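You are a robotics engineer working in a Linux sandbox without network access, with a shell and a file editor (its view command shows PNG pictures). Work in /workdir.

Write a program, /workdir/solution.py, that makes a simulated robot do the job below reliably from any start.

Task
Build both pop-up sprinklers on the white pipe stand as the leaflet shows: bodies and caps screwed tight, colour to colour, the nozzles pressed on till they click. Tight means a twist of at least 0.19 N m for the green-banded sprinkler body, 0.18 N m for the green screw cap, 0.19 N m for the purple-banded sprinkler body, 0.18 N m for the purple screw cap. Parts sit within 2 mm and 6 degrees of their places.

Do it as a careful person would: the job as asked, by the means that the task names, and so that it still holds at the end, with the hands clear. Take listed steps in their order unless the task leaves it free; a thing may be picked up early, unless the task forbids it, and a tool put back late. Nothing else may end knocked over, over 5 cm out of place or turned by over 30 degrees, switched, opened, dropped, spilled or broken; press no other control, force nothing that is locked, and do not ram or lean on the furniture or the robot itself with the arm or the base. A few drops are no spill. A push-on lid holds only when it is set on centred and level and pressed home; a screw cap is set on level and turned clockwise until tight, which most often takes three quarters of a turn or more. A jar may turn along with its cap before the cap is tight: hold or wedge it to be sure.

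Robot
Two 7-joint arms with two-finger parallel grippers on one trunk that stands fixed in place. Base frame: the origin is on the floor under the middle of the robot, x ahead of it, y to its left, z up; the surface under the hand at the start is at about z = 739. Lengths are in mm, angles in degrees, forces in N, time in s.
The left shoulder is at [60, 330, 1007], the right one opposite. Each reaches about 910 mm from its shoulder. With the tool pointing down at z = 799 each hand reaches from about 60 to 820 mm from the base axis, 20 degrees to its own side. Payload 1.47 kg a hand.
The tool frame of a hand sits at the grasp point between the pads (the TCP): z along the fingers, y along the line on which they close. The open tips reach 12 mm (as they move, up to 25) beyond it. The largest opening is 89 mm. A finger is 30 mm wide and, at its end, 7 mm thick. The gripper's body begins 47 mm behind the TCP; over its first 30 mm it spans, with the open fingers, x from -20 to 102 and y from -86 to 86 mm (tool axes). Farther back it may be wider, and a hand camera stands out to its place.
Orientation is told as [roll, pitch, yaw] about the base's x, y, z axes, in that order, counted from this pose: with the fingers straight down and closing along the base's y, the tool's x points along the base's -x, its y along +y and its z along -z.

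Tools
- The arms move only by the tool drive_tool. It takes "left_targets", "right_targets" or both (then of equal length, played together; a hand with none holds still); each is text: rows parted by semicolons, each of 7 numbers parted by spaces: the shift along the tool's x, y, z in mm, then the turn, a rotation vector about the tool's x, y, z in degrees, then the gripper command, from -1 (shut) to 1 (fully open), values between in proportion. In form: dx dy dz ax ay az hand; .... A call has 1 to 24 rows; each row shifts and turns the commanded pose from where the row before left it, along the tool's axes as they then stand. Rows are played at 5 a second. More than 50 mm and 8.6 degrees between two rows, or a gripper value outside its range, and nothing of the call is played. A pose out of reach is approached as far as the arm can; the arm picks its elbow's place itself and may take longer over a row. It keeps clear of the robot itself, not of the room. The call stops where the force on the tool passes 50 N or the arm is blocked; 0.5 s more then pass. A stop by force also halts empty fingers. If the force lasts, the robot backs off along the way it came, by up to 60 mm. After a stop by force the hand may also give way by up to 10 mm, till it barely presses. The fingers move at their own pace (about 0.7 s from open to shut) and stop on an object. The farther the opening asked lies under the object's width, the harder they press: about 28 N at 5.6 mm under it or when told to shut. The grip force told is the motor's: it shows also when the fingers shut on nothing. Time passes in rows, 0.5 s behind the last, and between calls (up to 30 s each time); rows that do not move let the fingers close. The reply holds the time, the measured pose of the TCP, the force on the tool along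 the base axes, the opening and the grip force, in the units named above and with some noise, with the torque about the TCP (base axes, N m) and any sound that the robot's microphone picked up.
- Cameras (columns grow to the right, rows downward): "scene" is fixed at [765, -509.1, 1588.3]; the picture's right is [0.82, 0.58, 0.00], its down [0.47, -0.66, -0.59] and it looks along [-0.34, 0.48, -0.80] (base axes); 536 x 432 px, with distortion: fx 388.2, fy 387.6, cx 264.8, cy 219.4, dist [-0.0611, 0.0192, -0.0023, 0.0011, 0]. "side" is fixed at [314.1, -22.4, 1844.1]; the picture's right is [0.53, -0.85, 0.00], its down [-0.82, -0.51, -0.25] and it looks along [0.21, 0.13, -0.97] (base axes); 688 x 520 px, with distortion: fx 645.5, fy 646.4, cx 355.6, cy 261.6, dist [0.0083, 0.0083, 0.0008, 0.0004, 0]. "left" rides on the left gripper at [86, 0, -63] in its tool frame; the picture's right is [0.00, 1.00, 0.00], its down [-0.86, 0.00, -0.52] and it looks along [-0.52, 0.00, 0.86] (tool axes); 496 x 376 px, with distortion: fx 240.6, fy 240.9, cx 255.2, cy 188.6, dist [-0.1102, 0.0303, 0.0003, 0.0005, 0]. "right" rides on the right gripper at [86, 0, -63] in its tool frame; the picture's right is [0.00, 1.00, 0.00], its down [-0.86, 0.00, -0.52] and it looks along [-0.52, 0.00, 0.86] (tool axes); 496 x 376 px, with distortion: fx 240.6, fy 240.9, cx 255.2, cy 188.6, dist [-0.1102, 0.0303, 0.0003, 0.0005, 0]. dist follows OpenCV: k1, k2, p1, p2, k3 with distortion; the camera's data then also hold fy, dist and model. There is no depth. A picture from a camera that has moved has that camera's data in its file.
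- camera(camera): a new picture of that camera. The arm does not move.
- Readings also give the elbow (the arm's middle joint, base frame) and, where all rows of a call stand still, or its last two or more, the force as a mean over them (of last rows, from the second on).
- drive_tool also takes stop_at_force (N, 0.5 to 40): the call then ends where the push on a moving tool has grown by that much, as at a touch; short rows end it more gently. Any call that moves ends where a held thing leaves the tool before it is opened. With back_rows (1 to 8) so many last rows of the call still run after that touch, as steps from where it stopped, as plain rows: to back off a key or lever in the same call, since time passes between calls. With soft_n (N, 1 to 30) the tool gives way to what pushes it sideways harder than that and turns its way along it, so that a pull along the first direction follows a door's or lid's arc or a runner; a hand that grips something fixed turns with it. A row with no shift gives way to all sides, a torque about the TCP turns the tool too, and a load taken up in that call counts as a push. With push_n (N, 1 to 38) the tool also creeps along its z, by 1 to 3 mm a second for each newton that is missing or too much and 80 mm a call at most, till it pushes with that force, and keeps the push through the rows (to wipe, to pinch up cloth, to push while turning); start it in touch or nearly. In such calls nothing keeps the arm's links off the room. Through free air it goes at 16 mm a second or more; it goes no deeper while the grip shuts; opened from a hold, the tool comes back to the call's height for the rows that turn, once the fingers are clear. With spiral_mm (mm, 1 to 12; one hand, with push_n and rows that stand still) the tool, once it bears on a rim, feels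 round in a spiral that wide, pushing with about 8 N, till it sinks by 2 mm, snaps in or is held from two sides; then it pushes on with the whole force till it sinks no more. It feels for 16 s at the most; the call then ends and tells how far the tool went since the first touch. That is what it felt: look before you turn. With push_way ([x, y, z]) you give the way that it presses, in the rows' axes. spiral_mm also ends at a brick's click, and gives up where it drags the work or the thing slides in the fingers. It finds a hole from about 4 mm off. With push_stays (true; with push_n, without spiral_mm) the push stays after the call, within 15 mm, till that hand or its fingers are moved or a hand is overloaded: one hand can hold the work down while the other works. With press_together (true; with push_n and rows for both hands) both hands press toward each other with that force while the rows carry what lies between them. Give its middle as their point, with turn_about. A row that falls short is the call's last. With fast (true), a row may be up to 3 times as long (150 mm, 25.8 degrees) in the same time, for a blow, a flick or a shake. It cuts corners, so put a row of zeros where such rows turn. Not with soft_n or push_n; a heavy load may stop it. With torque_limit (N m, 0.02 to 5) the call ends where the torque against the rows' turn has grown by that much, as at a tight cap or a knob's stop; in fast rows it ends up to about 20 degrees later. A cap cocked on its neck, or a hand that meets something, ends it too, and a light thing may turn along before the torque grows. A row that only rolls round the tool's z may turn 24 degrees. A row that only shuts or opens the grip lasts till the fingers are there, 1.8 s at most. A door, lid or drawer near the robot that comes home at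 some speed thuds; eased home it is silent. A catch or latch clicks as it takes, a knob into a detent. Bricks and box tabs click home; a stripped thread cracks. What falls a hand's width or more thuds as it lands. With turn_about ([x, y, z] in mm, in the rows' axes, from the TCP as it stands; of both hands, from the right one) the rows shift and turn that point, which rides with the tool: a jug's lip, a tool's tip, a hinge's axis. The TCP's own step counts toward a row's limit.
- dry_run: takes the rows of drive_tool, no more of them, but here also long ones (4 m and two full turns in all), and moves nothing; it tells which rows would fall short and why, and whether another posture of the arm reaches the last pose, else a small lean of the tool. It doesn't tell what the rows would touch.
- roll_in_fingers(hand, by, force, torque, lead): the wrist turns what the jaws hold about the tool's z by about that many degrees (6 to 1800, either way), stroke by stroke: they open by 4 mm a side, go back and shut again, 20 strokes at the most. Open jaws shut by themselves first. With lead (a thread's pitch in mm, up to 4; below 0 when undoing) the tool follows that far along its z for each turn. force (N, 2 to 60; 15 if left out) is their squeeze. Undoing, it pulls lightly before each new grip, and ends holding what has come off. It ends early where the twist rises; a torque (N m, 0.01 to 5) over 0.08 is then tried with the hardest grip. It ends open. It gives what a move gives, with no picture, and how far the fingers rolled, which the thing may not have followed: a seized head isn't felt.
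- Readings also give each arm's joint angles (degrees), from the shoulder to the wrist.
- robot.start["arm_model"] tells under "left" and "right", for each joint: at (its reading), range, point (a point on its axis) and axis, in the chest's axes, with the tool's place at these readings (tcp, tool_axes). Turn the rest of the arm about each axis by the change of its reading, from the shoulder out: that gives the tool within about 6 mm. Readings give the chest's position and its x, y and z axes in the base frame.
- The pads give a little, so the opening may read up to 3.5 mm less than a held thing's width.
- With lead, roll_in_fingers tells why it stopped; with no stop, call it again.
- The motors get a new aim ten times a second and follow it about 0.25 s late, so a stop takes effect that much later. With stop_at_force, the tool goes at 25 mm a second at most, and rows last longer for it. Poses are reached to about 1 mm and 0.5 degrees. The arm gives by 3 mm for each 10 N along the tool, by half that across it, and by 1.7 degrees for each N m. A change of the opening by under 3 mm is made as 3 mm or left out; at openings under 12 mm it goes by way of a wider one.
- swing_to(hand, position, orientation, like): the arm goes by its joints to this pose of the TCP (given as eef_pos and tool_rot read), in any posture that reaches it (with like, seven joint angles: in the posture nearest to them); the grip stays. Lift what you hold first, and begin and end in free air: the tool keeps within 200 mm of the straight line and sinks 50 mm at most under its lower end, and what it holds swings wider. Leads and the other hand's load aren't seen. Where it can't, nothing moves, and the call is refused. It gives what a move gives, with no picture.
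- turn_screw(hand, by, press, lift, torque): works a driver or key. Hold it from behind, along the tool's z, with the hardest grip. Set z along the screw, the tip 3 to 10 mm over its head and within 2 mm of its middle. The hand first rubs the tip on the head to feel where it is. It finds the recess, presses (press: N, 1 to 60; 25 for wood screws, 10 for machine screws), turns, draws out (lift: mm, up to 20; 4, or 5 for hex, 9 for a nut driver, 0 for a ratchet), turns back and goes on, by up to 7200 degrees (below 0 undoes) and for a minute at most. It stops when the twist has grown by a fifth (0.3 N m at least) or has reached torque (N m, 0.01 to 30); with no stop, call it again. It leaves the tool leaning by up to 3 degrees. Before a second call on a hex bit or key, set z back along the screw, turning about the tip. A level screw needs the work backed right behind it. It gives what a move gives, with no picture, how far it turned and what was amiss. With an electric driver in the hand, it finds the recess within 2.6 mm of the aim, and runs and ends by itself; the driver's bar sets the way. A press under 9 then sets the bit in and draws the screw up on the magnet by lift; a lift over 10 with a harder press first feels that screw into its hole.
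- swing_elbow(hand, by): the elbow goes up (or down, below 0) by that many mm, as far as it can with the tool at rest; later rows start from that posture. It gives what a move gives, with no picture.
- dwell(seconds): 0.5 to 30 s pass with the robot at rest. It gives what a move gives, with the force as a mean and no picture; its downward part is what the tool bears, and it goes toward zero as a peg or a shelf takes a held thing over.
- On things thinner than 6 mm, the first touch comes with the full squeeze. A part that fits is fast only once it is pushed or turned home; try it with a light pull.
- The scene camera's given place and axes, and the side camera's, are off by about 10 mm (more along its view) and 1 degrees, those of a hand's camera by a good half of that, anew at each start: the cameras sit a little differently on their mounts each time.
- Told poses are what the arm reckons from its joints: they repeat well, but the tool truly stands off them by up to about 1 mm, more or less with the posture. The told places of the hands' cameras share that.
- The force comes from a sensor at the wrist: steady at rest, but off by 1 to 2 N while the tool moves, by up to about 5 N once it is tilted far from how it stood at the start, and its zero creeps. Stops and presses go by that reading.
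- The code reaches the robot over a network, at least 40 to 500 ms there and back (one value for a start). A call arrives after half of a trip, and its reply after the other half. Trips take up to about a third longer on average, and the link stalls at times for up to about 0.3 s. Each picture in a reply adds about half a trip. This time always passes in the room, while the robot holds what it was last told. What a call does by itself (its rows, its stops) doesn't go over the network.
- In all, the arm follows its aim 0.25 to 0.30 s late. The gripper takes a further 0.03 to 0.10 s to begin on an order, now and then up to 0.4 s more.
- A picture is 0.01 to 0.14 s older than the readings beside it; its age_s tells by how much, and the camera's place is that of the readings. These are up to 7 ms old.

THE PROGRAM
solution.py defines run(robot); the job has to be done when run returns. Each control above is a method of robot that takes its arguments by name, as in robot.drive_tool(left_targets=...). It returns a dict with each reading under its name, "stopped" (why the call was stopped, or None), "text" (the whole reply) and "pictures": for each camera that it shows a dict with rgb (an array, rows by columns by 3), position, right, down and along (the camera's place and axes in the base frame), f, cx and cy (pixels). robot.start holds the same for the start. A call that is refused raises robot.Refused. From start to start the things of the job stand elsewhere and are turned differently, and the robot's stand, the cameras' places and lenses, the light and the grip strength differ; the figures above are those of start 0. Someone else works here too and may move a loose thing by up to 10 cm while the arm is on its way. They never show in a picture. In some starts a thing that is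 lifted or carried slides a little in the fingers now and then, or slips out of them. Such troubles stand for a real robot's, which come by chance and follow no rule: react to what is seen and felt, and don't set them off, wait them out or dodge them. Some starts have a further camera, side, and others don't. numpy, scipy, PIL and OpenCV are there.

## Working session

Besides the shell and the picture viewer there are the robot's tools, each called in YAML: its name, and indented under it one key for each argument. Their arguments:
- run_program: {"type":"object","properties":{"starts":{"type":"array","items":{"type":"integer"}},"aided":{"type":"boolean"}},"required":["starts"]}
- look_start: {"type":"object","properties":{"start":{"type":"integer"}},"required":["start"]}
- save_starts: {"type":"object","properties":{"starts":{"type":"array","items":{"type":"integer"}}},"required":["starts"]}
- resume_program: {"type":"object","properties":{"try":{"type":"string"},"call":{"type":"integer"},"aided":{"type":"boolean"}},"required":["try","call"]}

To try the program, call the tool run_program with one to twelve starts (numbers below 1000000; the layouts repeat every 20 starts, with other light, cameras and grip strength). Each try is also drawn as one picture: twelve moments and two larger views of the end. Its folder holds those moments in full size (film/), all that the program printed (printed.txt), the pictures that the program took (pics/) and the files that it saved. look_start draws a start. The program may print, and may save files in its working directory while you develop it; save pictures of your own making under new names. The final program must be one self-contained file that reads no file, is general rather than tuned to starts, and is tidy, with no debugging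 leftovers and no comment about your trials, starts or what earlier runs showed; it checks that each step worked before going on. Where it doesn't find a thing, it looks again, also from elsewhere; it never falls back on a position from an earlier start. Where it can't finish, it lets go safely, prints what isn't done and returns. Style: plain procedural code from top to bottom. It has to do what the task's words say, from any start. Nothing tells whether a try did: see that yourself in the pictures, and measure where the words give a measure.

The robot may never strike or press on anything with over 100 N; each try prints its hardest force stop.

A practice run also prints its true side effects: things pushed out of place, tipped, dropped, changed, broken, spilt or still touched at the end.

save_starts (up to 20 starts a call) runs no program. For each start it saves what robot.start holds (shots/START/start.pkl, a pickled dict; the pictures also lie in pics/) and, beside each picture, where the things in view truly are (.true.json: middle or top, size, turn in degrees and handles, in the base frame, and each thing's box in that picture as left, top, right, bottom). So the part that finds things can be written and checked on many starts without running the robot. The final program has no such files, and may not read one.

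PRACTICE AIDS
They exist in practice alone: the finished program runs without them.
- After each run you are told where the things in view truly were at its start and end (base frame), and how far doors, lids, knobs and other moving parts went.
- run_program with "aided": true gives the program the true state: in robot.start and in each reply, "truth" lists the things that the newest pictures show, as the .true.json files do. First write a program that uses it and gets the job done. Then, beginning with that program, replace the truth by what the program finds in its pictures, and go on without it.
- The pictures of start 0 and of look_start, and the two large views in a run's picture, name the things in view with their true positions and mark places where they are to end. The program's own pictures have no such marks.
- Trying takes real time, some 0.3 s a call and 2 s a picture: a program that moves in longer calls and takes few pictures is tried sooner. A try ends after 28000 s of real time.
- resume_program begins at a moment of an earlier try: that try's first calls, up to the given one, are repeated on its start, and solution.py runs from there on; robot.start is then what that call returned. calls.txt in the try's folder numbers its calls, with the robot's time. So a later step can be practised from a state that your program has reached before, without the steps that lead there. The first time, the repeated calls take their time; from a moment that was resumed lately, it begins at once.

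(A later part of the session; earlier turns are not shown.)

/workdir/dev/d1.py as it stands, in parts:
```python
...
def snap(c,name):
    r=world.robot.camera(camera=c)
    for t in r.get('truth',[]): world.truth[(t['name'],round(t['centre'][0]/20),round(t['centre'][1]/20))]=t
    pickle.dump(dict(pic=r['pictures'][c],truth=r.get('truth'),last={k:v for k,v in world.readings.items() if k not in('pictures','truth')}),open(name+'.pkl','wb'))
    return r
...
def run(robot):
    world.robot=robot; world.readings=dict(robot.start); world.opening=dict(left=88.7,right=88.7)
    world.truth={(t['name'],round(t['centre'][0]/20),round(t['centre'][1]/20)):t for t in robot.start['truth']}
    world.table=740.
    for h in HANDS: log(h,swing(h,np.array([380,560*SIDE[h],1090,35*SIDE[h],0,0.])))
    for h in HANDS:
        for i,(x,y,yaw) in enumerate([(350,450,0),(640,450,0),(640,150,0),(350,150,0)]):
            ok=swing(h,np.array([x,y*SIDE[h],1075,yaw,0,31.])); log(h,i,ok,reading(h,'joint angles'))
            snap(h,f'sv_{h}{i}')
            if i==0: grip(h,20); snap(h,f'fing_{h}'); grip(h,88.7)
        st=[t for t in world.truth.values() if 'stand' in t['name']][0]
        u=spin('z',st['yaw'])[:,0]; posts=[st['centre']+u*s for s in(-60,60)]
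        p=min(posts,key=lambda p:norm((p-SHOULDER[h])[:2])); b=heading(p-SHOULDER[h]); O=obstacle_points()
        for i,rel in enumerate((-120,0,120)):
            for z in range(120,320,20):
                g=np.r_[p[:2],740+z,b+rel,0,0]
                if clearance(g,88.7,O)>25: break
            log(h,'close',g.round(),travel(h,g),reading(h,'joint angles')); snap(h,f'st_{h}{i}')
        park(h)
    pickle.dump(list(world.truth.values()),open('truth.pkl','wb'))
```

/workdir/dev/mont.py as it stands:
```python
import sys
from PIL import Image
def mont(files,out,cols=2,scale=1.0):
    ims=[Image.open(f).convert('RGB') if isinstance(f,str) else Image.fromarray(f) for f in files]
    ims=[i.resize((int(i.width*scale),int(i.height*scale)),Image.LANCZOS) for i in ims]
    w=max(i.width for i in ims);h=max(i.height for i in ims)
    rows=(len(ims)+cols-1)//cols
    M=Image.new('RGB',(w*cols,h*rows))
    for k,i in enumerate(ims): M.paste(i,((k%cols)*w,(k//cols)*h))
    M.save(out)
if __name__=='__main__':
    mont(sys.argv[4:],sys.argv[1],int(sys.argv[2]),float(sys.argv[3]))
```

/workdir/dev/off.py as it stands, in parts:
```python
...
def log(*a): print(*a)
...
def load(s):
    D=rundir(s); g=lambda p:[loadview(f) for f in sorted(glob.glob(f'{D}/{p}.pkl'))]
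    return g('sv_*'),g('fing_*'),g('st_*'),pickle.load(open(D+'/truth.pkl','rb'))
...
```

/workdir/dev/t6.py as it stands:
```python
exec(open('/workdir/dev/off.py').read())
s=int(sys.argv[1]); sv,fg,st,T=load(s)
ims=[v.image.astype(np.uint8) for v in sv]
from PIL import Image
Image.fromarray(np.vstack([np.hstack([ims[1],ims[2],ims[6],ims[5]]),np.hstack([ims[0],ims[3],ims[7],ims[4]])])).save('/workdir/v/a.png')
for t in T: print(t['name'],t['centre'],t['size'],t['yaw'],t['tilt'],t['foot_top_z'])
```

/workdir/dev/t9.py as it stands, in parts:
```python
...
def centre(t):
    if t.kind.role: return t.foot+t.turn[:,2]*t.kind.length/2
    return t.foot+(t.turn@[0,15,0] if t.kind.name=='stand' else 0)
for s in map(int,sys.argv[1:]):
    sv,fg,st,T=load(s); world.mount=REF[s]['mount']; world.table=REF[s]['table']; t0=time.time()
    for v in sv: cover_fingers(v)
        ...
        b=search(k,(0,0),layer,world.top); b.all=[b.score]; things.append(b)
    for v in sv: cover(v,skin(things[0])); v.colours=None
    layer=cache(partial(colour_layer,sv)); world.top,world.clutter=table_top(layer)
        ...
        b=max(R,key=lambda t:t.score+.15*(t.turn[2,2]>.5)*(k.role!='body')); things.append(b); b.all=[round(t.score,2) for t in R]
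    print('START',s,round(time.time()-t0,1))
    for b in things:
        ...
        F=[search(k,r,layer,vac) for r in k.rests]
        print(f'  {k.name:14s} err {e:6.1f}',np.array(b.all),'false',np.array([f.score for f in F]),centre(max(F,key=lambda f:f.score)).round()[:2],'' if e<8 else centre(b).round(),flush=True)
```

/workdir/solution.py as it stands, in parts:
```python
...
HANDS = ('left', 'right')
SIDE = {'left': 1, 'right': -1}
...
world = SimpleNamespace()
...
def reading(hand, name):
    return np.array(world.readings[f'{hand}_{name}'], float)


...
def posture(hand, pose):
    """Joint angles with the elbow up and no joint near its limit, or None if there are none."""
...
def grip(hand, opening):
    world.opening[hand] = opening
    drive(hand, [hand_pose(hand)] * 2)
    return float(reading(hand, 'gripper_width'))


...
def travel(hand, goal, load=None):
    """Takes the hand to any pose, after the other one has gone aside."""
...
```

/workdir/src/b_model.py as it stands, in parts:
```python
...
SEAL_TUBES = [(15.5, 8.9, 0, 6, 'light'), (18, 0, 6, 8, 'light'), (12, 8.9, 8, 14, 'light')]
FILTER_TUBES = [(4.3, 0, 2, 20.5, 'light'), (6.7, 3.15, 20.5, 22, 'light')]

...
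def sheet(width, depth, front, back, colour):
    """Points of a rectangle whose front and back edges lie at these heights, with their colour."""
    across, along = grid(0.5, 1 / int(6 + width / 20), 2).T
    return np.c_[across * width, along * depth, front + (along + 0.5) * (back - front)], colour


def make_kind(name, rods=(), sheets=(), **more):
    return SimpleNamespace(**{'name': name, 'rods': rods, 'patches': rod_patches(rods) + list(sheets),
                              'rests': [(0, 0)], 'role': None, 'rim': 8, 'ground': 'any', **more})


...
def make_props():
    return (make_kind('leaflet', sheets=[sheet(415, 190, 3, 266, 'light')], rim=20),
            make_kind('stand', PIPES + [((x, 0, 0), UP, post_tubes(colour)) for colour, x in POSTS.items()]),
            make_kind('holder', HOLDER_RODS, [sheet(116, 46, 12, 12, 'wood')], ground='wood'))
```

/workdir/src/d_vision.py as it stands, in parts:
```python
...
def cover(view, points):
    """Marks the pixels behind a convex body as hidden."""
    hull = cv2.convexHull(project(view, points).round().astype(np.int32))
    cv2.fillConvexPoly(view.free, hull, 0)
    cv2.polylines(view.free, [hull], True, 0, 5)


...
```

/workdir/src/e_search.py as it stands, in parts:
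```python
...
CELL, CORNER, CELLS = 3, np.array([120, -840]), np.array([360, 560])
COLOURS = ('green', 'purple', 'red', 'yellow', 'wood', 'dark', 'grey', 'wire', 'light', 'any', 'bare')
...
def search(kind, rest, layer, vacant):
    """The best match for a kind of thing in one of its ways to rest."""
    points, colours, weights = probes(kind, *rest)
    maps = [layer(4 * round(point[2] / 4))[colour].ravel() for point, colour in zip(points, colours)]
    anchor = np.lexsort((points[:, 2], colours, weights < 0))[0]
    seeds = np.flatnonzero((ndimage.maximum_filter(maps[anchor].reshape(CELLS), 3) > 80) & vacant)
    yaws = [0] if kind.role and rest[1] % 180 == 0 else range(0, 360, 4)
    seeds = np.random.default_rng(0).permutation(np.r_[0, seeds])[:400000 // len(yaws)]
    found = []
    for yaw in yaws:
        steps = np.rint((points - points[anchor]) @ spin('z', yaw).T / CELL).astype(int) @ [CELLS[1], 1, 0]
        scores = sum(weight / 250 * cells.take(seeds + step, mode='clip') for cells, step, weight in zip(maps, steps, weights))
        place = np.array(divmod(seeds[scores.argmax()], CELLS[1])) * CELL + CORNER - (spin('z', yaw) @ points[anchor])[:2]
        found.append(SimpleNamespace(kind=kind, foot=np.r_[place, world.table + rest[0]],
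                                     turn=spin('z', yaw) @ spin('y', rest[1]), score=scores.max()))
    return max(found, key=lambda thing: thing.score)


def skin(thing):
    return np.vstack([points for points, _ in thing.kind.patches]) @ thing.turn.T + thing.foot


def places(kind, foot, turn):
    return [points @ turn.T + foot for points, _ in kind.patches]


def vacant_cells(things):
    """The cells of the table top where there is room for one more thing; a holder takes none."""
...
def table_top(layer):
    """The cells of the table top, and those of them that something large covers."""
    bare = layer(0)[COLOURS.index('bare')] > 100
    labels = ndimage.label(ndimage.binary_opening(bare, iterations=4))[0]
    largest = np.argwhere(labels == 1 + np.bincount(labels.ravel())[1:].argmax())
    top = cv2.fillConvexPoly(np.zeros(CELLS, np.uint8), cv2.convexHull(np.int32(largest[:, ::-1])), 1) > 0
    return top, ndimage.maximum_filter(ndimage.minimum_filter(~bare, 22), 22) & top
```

```bash
cd /workdir; python - <<'E'
p='src/e_search.py'; s=open(p).read()
s=s.replace("""    maps = [layer(4 * round(point[2] / 4))[colour].ravel() for point, colour in zip(points, colours)]
""","""    maps = [(layer(4 * round(point[2] / 4))[colour] * (vacant | (weight < 0))).ravel()
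            for point, colour, weight in zip(points, colours, weights)]
""")
s=s.replace("np.flatnonzero((ndimage.maximum_filter(maps[anchor].reshape(CELLS), 3) > 80) & vacant)","np.flatnonzero(ndimage.maximum_filter(maps[anchor].reshape(CELLS), 3) > 80)")
s=s.replace("else range(0, 360, 4)","else kind.yaws")
s=s.replace("ndimage.minimum_filter(~bare, 22), 22) & top","ndimage.minimum_filter(~bare & top, 20), 26)")
s=s.replace("""def places(kind, foot, turn):
    return [points @ turn.T + foot for points, _ in kind.patches]


""","")
open(p,'w').write(s)
p='src/b_model.py'; s=open(p).read()
s=s.replace("'rim': 8,","'yaws': range(0, 360, 4), 'rim': 8,")
s=s.replace("sheets=[sheet(415, 190, 3, 266, 'light')], rim=20)","sheets=[sheet(410, 20, 6, 34, 'light')], yaws=range(-140, -40, 2))")
s=s.replace("FILTER_TUBES = [(4.3, 0, 2, 20.5, 'light')","FILTER_TUBES = [(4.3, 0, 2, 20.5, 'wire')")
open(p,'w').write(s)
p='dev/t9.py'; s=open(p).read()
s=s.replace("cover(v,skin(things[0]))","cover(v,(sheet(420,193,0,266,0)[0]+[0,83,0])@things[0].turn.T+things[0].foot)")
s=s.replace("    print('START'","""    L=layer(0); im=np.dstack([L[COLOURS.index('any')]]*3)//2; im[...,2]+=np.uint8(~vacant_cells(things))*120; im=cv2.resize(im,None,fx=2,fy=2)[::-1,::-1].copy(); ims.append(im)
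    px=lambda p:tuple(int(x) for x in ((CELLS-.5-(np.array(p[:2])-CORNER)/CELL)*2)[::-1])
    for t in T: cv2.circle(im,px(t['centre']),2,(0,255,0),-1)
    print('START'""")
s=s.replace("        print(f'  {k.name","""        f=max(F,key=lambda f:f.score); cv2.putText(im,k.name,px(centre(b)),0,.4,(255,255,0))
        if f.score>b.score-.15 and k.role: cv2.putText(im,k.name,px(centre(f)),0,.4,(255,0,0))
        print(f'  {k.name""")
s=s.replace("for s in map","ims=[]\nfor s in map")+"mont(ims,'/workdir/v/a.png',2,.9)\n"
open(p,'w').write(s)
E
python dev/t9.py 25 20 36 32
```

```text
START 25 8.2
  leaflet        err   92.8 [0.26] false [0.04] [ 479. -605.] [847. -10. 735.]
  stand          err    3.3 [0.41] false [0.05] [927. 368.] 
  holder         err    1.4 [0.45] false [0.25] [676. 602.] 
  holder         err    3.2 [0.38] false [0.25] [676. 602.] 
  purple body    err    6.9 [0.06 0.49 0.11] false [0.   0.   0.11] [ 426. -164.] 
  green body     err    1.2 [0.06 0.38 0.22] false [0.06 0.02 0.22] [954. 439.] 
  purple cap     err    0.7 [0.61 0.33 0.59] false [ 0.    0.   -0.01] [ 109. -822.] 
  green cap      err    1.5 [0.52 0.26 0.46] false [0.   0.08 0.04] [1033.  521.] 
  red nozzle     err    0.6 [0.74 0.75 0.7 ] false [0. 0. 0.] [ 116. -832.] 
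  yellow nozzle  err    0.5 [0.72 0.75 0.66] false [0. 0. 0.] [ 116. -832.] 
  tall stem      err    1.0 [0.67 0.21 0.64] false [0.21 0.2  0.19] [ 771. -772.] 
  short stem     err    1.5 [0.7  0.3  0.66] false [0.27 0.2  0.24] [ 788. -765.] 
  seal           err    0.9 [0.72 0.45 0.63] false [0.2  0.38 0.18] [975. 616.] 
  seal           err    1.9 [0.71 0.45 0.63] false [0.2  0.38 0.18] [975. 616.] 
  tall spring    err    2.9 [0.55 0.59 0.37 0.54] false [0.31 0.35 0.19 0.26] [ 211. -198.] 
  short spring   err    0.6 [0.6  0.52 0.49 0.64] false [0.22 0.3  0.17 0.24] [ 206. -197.] 
  filter         err    2.2 [0.65 0.59 0.78 0.68] false [0.38 0.59 0.33 0.35] [ 822. -759.] 
  filter         err    1.6 [0.5  0.59 0.78 0.68] false [0.38 0.59 0.33 0.35] [ 822. -759.] 
START 20 7.3
  leaflet        err   96.2 [0.2] false [0.13] [717. 368.] [774. 186. 734.]
  stand          err    0.6 [0.38] false [0.03] [803. 551.] 
  holder         err    3.9 [0.6] false [0.29] [1015.  -10.] 
  holder         err    1.5 [0.37] false [0.29] [1015.  -10.] 
  purple body    err    1.9 [0.11 0.48 0.11] false [0.11 0.   0.11] [ 571. -195.] 
  green body     err    2.5 [0.05 0.45 0.09] false [0.   0.   0.09] [591. 391.] 
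  purple cap     err    0.6 [0.56 0.37 0.53] false [0. 0. 0.] [ 109. -822.] 
  green cap      err    1.7 [0.54 0.25 0.48] false [0. 0. 0.] [ 109. -822.] 
  red nozzle     err    1.5 [0.78 0.85 0.73] false [0. 0. 0.] [ 116. -832.] 
  yellow nozzle  err    2.0 [0.7  0.76 0.68] false [0. 0. 0.] [ 116. -832.] 
  tall stem      err    0.8 [0.74 0.33 0.73] false [0.26 0.21 0.3 ] [383. 393.] 
  short stem     err    1.1 [0.67 0.39 0.69] false [0.27 0.23 0.35] [381. 392.] 
  seal           err    1.3 [0.69 0.39 0.59] false [0.16 0.31 0.22] [918. 808.] 
  seal           err    1.0 [0.63 0.35 0.5 ] false [0.16 0.31 0.22] [918. 808.] 
  tall spring    err    0.7 [0.52 0.63 0.42 0.61] false [0.27 0.38 0.18 0.22] [ 856. -822.] 
  short spring   err    2.4 [0.53 0.45 0.55 0.49] false [0.32 0.41 0.23 0.26] [ 857. -824.] 
  filter         err    0.8 [0.68 0.64 0.47 0.52] false [0.56 0.58 0.47 0.49] [381. 387.] 
  filter         err    2.7 [0.67 0.64 0.47 0.49] false [0.56 0.58 0.47 0.49] [381. 387.] 
START 36 8.0
  leaflet        err  485.0 [0.29] false [0.07] [ 216. -408.] [ 937. -412.  734.]
  stand          err    1.6 [0.38] false [-0.01] [  47. -827.] 
  holder         err    4.6 [0.48] false [0.33] [ 925. -185.] 
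  holder         err    4.8 [0.4] false [0.33] [ 925. -185.] 
  purple body    err    3.6 [0.03 0.33 0.15] false [0.03 0.   0.15] [ 441. -437.] 
  green body     err    1.5 [0.02 0.47 0.05] false [0.   0.   0.05] [384. 139.] 
  purple cap     err    0.7 [0.63 0.41 0.59] false [ 0.    0.   -0.09] [ 109. -822.] 
  green cap      err    1.7 [0.43 0.23 0.4 ] false [ 0.    0.   -0.09] [ 109. -822.] 
  red nozzle     err    0.9 [0.6  0.64 0.52] false [0. 0. 0.] [ 116. -832.] 
  yellow nozzle  err    0.6 [0.65 0.65 0.62] false [0. 0. 0.] [ 116. -832.] 
  tall stem      err    1.3 [0.63 0.27 0.62] false [0.44 0.26 0.36] [237. 464.] 
  short stem     err    1.1 [0.65 0.28 0.61] false [0.44 0.28 0.38] [238. 450.] 
  seal           err    0.9 [0.74 0.48 0.7 ] false [0.34 0.41 0.3 ] [982. 573.] 
  seal           err    1.3 [0.73 0.41 0.65] false [0.34 0.41 0.3 ] [982. 573.] 
  tall spring    err  347.3 [0.4  0.48 0.35 0.4 ] false [0.4  0.42 0.35 0.4 ] [ 292. -384.] [232. -42. 793.]
  short spring   err    2.2 [0.5  0.43 0.5  0.52] false [0.42 0.43 0.5  0.39] [ 271. -369.] 
  filter         err    2.2 [0.68 0.69 0.48 0.56] false [0.52 0.52 0.48 0.56] [ 245. -442.] 
  filter         err  609.4 [0.52 0.53 0.48 0.56] false [0.52 0.52 0.48 0.56] [ 245. -442.] [ 771. -762.  757.]
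START 32 7.7
  leaflet        err   91.3 [0.21] false [0.11] [1046.  382.] [794. 179. 742.]
  stand          err    2.1 [0.43] false [0.07] [788. 582.] 
  holder         err    1.2 [0.61] false [0.29] [ 968. -301.] 
  holder         err    4.0 [0.42] false [0.29] [ 968. -301.] 
  purple body    err    1.2 [0.09 0.43 0.12] false [0.   0.   0.12] [ 795. -170.] 
  green body     err    2.6 [0.13 0.48 0.18] false [0.13 0.   0.18] [855. 523.] 
  purple cap     err    8.5 [0.12 0.26 0.08] false [0. 0. 0.] [ 109. -822.] [ 397. -207.  751.]
  green cap      err    0.6 [0.59 0.3  0.51] false [0. 0. 0.] [ 109. -822.] 
  red nozzle     err    1.7 [0.68 0.76 0.65] false [0. 0. 0.] [ 116. -832.] 
  yellow nozzle  err    1.7 [0.74 0.82 0.68] false [0.01 0.02 0.  ] [371. 114.] 
  tall stem      err    2.1 [0.62 0.42 0.59] false [0.45 0.42 0.35] [279. 425.] 
  short stem     err    1.1 [0.66 0.42 0.65] false [0.32 0.38 0.35] [1008. -327.] 
  seal           err    0.9 [0.7  0.6  0.58] false [0.29 0.6  0.14] [721. 824.] 
  seal           err    1.5 [0.65 0.6  0.57] false [0.29 0.6  0.14] [721. 824.] 
  tall spring    err    0.7 [0.5  0.58 0.45 0.51] false [0.28 0.3  0.35 0.28] [1028. -376.] 
  short spring   err    0.9 [0.42 0.41 0.49 0.41] false [0.28 0.37 0.43 0.31] [1016. -284.] 
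  filter         err  449.8 [0.66 0.74 0.51 0.5 ] false [0.66 0.58 0.51 0.5 ] [ 570. -207.] [ 996. -354.  765.]
  filter         err  462.8 [0.66 0.67 0.51 0.5 ] false [0.66 0.58 0.51 0.5 ] [ 570. -207.] [1002. -375.  765.]
```

View /workdir/v/a.png

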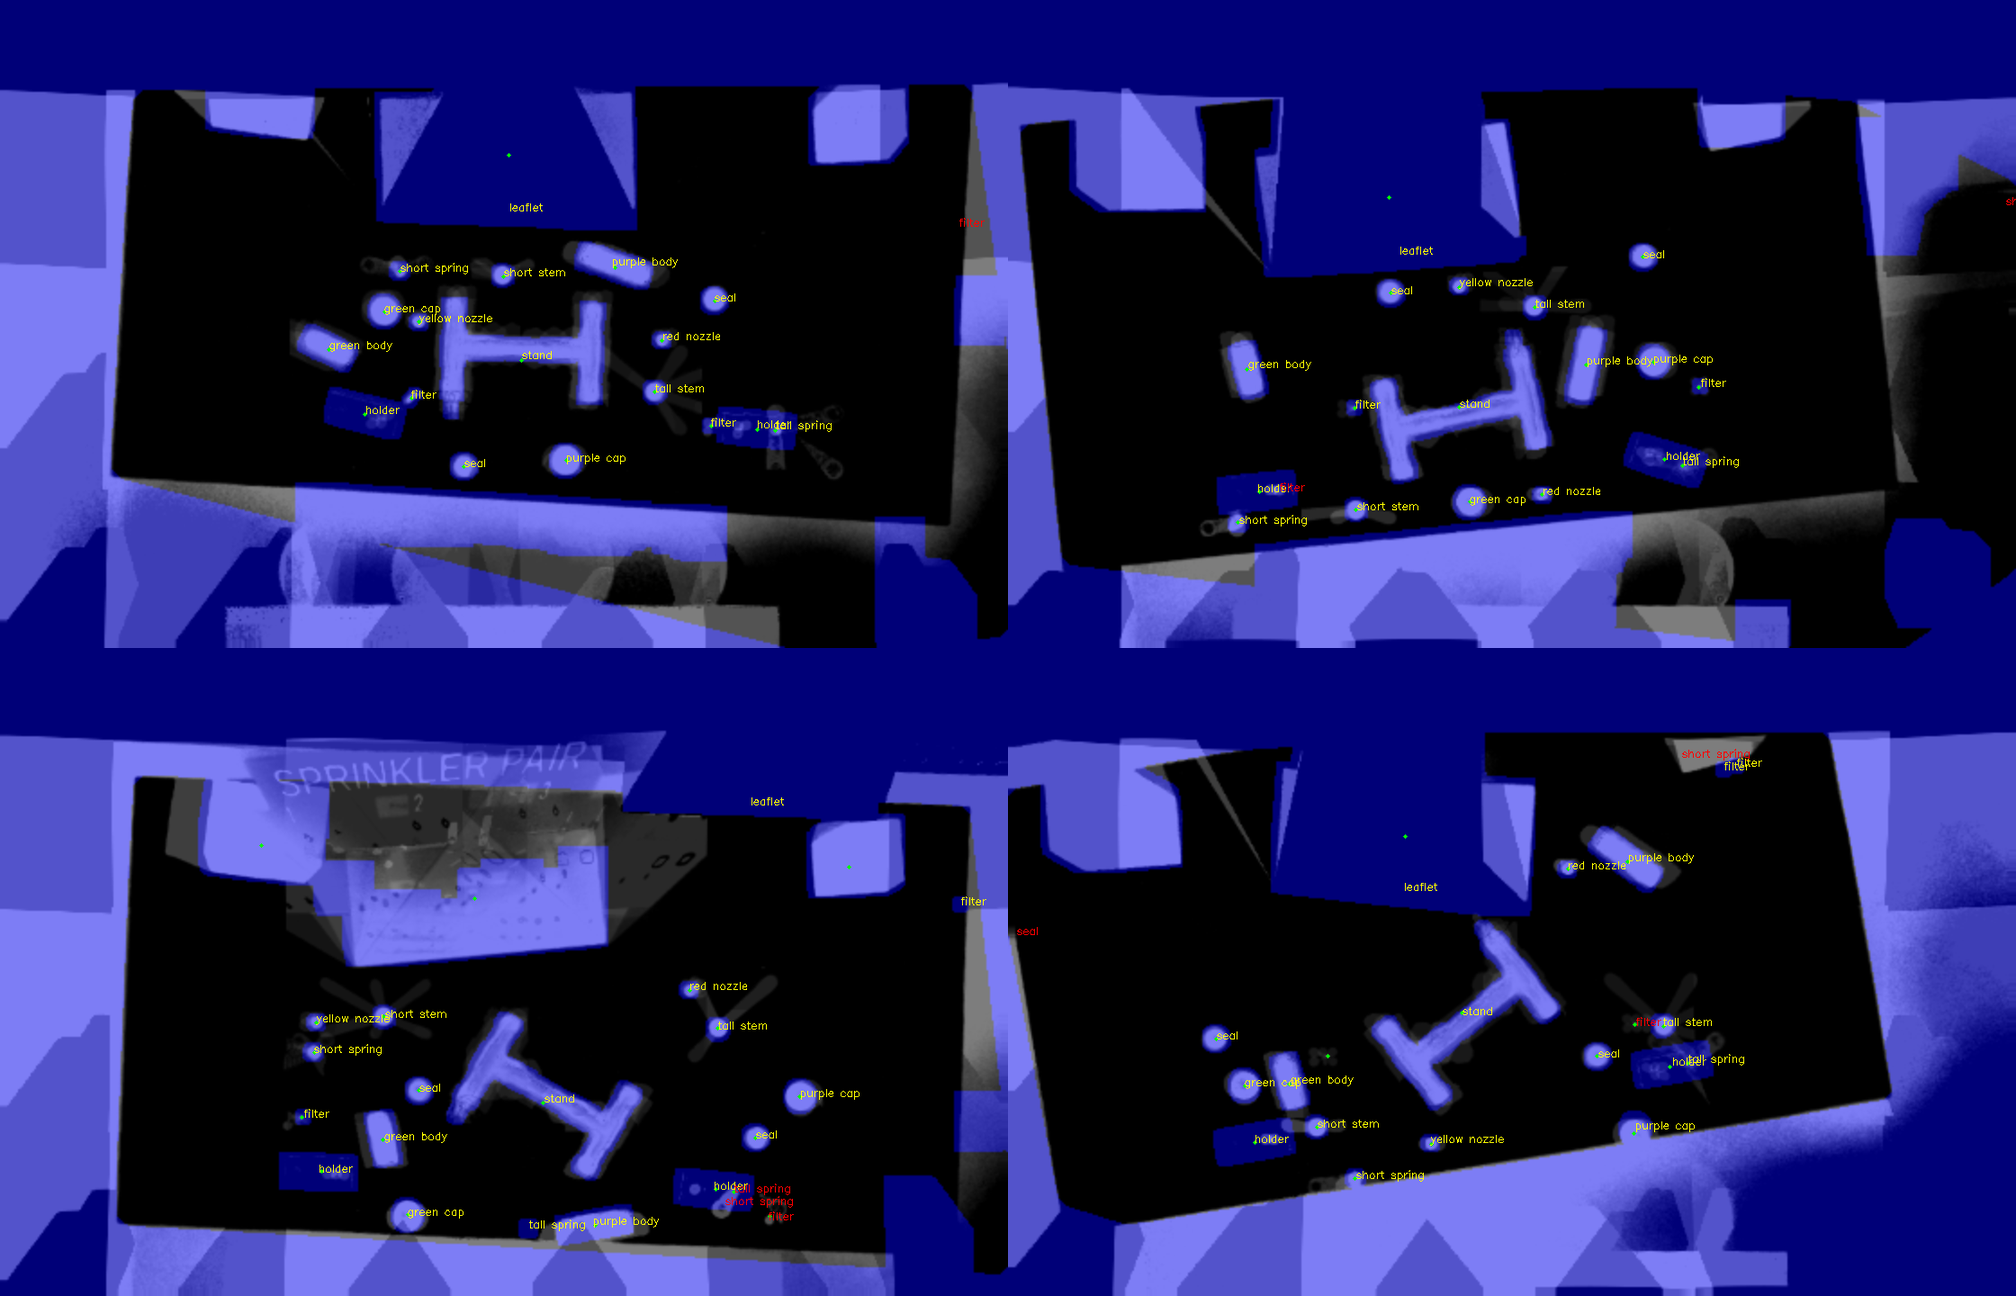

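```bash
cd /workdir; ls shots/16 shots/16/pics; python - <<'E'
import json,glob,pickle
for s in range(20):
    T={}
    for f in glob.glob(f'shots/{s}/**/*.true.json',recursive=True):
        d=json.load(open(f)); d=d if isinstance(d,list) else d.get('things',d)
        for t in d: T[(t['name'],tuple(t['centre']))]=t
    for t in pickle.load(open(glob.glob(f'runs/01[45]_start{s+20}')[0]+'/truth.pkl','rb')): T[(t['name'],tuple(t['centre']))]=t
    print(s,[(t['centre'],t['tilt']) for t in T.values() if 'filter' in t['name']])
E
python dev/t6.py 36 >/dev/null
```

```text
shots/16:
pics
start.pkl

shots/16/pics:
000_left.json
000_left.png
000_left.true.json
000_right.json
000_right.png
000_right.true.json
000_scene.json
000_scene.png
000_scene.true.json
000_side.json
000_side.png
000_side.true.json
0 [([518.0, 261.0, 750.0], 0), ([553.0, -313.0, 750.0], 0), ([518.0, 261.0, 745.0], 0), ([553.0, -313.0, 745.0], 0)]
1 [([664.0, 270.0, 751.0], 0), ([462.0, -91.0, 751.0], 0), ([664.0, 270.0, 761.0], 0), ([462.0, -91.0, 761.0], 0)]
2 [([362.0, 504.0, 760.0], 0), ([546.0, -167.0, 760.0], 0), ([362.0, 504.0, 745.0], 0), ([546.0, -167.0, 745.0], 0)]
3 [([544.0, 488.0, 748.0], 0), ([507.0, -215.0, 748.0], 0), ([544.0, 488.0, 742.0], 0), ([507.0, -215.0, 742.0], 0)]
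4 [([434.0, 187.0, 752.0], 0), ([638.0, -211.0, 752.0], 0), ([434.0, 187.0, 751.0], 0), ([638.0, -211.0, 751.0], 0)]
5 [([535.0, 152.0, 743.0], 82), ([488.0, -347.0, 749.0], 0), ([535.0, 152.0, 741.0], 82), ([488.0, -347.0, 746.0], 0)]
6 [([381.0, 450.0, 746.0], 0), ([348.0, -288.0, 746.0], 0), ([381.0, 450.0, 741.0], 0), ([348.0, -288.0, 741.0], 0)]
7 [([484.0, 476.0, 745.0], 0), ([368.0, -393.0, 745.0], 0), ([484.0, 476.0, 742.0], 0), ([368.0, -393.0, 742.0], 0)]
8 [([333.0, 196.0, 745.0], 0), ([282.0, -376.0, 745.0], 0), ([333.0, 196.0, 742.0], 0), ([282.0, -376.0, 742.0], 0)]
9 [([318.0, 258.0, 756.0], 0), ([640.0, -62.0, 756.0], 0), ([318.0, 258.0, 754.0], 0), ([640.0, -62.0, 754.0], 0)]
10 [([516.0, 557.0, 746.0], 0), ([754.0, -116.0, 746.0], 0), ([516.0, 557.0, 756.0], 0), ([754.0, -116.0, 756.0], 0)]
11 [([307.0, 362.0, 751.0], 0), ([667.0, -68.0, 751.0], 0), ([307.0, 362.0, 743.0], 0), ([667.0, -68.0, 743.0], 0)]
12 [([518.0, 305.0, 751.0], 0), ([571.0, -206.0, 751.0], 0), ([518.0, 305.0, 753.0], 0), ([571.0, -206.0, 753.0], 0)]
13 [([421.0, 326.0, 756.0], 0), ([536.0, -381.0, 756.0], 0), ([382.0, 268.0, 742.0], 0), ([496.0, -440.0, 742.0], 0)]
14 [([563.0, 437.0, 749.0], 0), ([382.0, 84.0, 749.0], 0), ([563.0, 437.0, 754.0], 0), ([382.0, 84.0, 754.0], 0)]
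15 [([556.0, 484.0, 749.0], 0), ([456.0, -147.0, 749.0], 0), ([556.0, 484.0, 750.0], 0), ([456.0, -147.0, 750.0], 0)]
16 [([416.0, 335.0, 742.0], 0), ([251.0, -444.0, 742.0], 0), ([416.0, 335.0, 745.0], 0), ([251.0, -444.0, 745.0], 0)]
17 [([735.0, 76.0, 759.0], 0), ([337.0, -474.0, 759.0], 0), ([735.0, 76.0, 744.0], 0), ([337.0, -474.0, 744.0], 0)]
18 [([541.0, 463.0, 748.0], 0), ([644.0, -326.0, 748.0], 0), ([541.0, 463.0, 753.0], 0), ([644.0, -326.0, 753.0], 0)]
19 [([588.0, 356.0, 754.0], 0), ([622.0, -226.0, 754.0], 0), ([531.0, 315.0, 747.0], 0), ([565.0, -268.0, 747.0], 0)]
```

View /workdir/v/a.png

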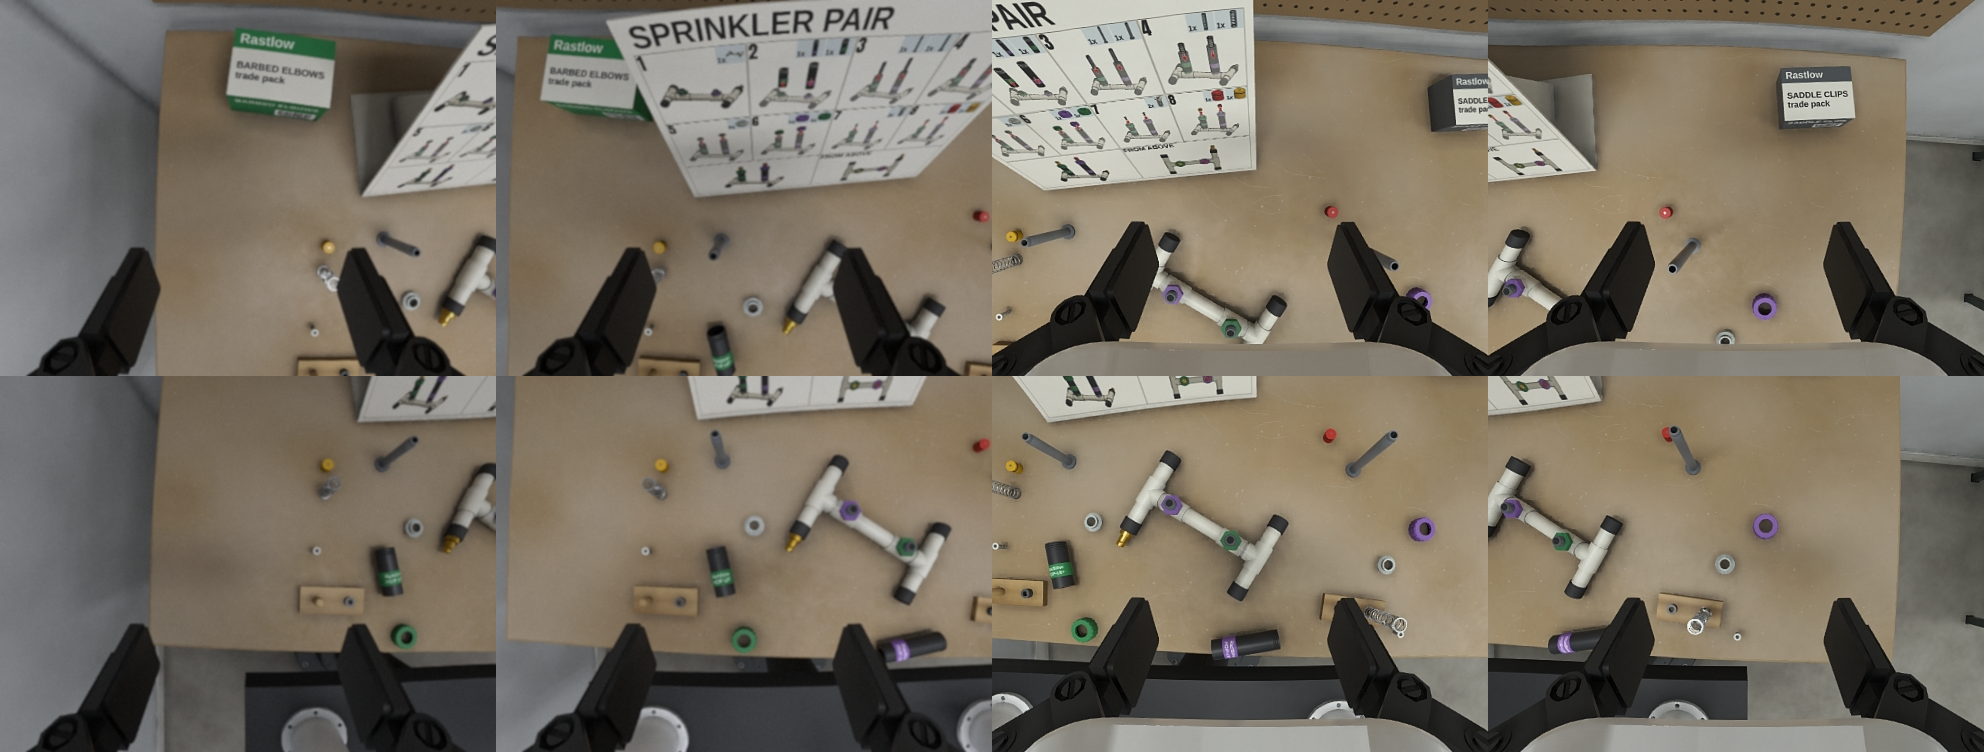

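```bash
cd /workdir; cat > dev/t11.py <<'E'
exec(open('/workdir/dev/off.py').read())
SURVEY=[(640,470,15,31),(640,150,0,31),(400,160,0,31),(400,480,0,31),(370,480,165,15),(370,160,-165,15)]
for h in HANDS:
    for x,y,yaw,t in SURVEY: print(h,posture(h,np.array([x,y*SIDE[h],1070,yaw*SIDE[h],0,t])))
E
python dev/t11.py
python - <<'E'
s=open('/workdir/dev/d1.py').read()
a=s.index("        for i,(x,y,yaw) in enumerate"); b=s.index("        st=[t for t")
s=s[:a]+"""        for i,(x,y,yaw,t) in enumerate([(640,470,15,31),(640,150,0,31),(400,160,0,31),(370,160,-165,15),(400,480,0,31),(370,480,165,15)]):
            ok=travel(h,np.array([x,y*SIDE[h],1070,yaw*SIDE[h],0,t])); log(h,i,ok,reading(h,'joint angles'))
            snap(h,f'sv_{h}{i}')
            if i==0: grip(h,20); snap(h,f'fing_{h}'); grip(h,88.7)
"""+s[b:]
s=s.replace("    r=world.robot.camera(camera=c)","    world.readings.update(world.robot.dwell(seconds=0.5)); r=world.robot.camera(camera=c)")
open('/workdir/dev/d2.py','w').write(s)
E
cat src/[a-d]_*.py dev/d2.py > solution.py
```

```text
left [ 27.75   1.4  -41.46 110.97   0.2   36.99   1.43]
left [ 17.26   4.08   2.69 106.56 -15.8   40.98  29.24]
left [ 33.92 -39.91   0.71 144.58 -21.46  51.06  44.57]
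left [-33.   -42.48   1.15 146.23  21.5   51.21 -41.81]
left [-22.53 -15.93   2.44 115.17  -7.93  93.04 145.18]
left [  27.1   -14.6    -4.09  114.02    8.2    92.39 -142.26]
right [ 27.75   1.4  -41.46 110.97   0.2   36.99   1.43]
right [ 17.26   4.08   2.69 106.56 -15.8   40.98  29.24]
right [ 33.92 -39.91   0.71 144.58 -21.46  51.06  44.57]
right [-33.   -42.48   1.15 146.23  21.5   51.21 -41.81]
right [-22.53 -15.93   2.44 115.17  -7.93  93.04 145.18]
right [  27.1   -14.6    -4.09  114.02    8.2    92.39 -142.26]
```

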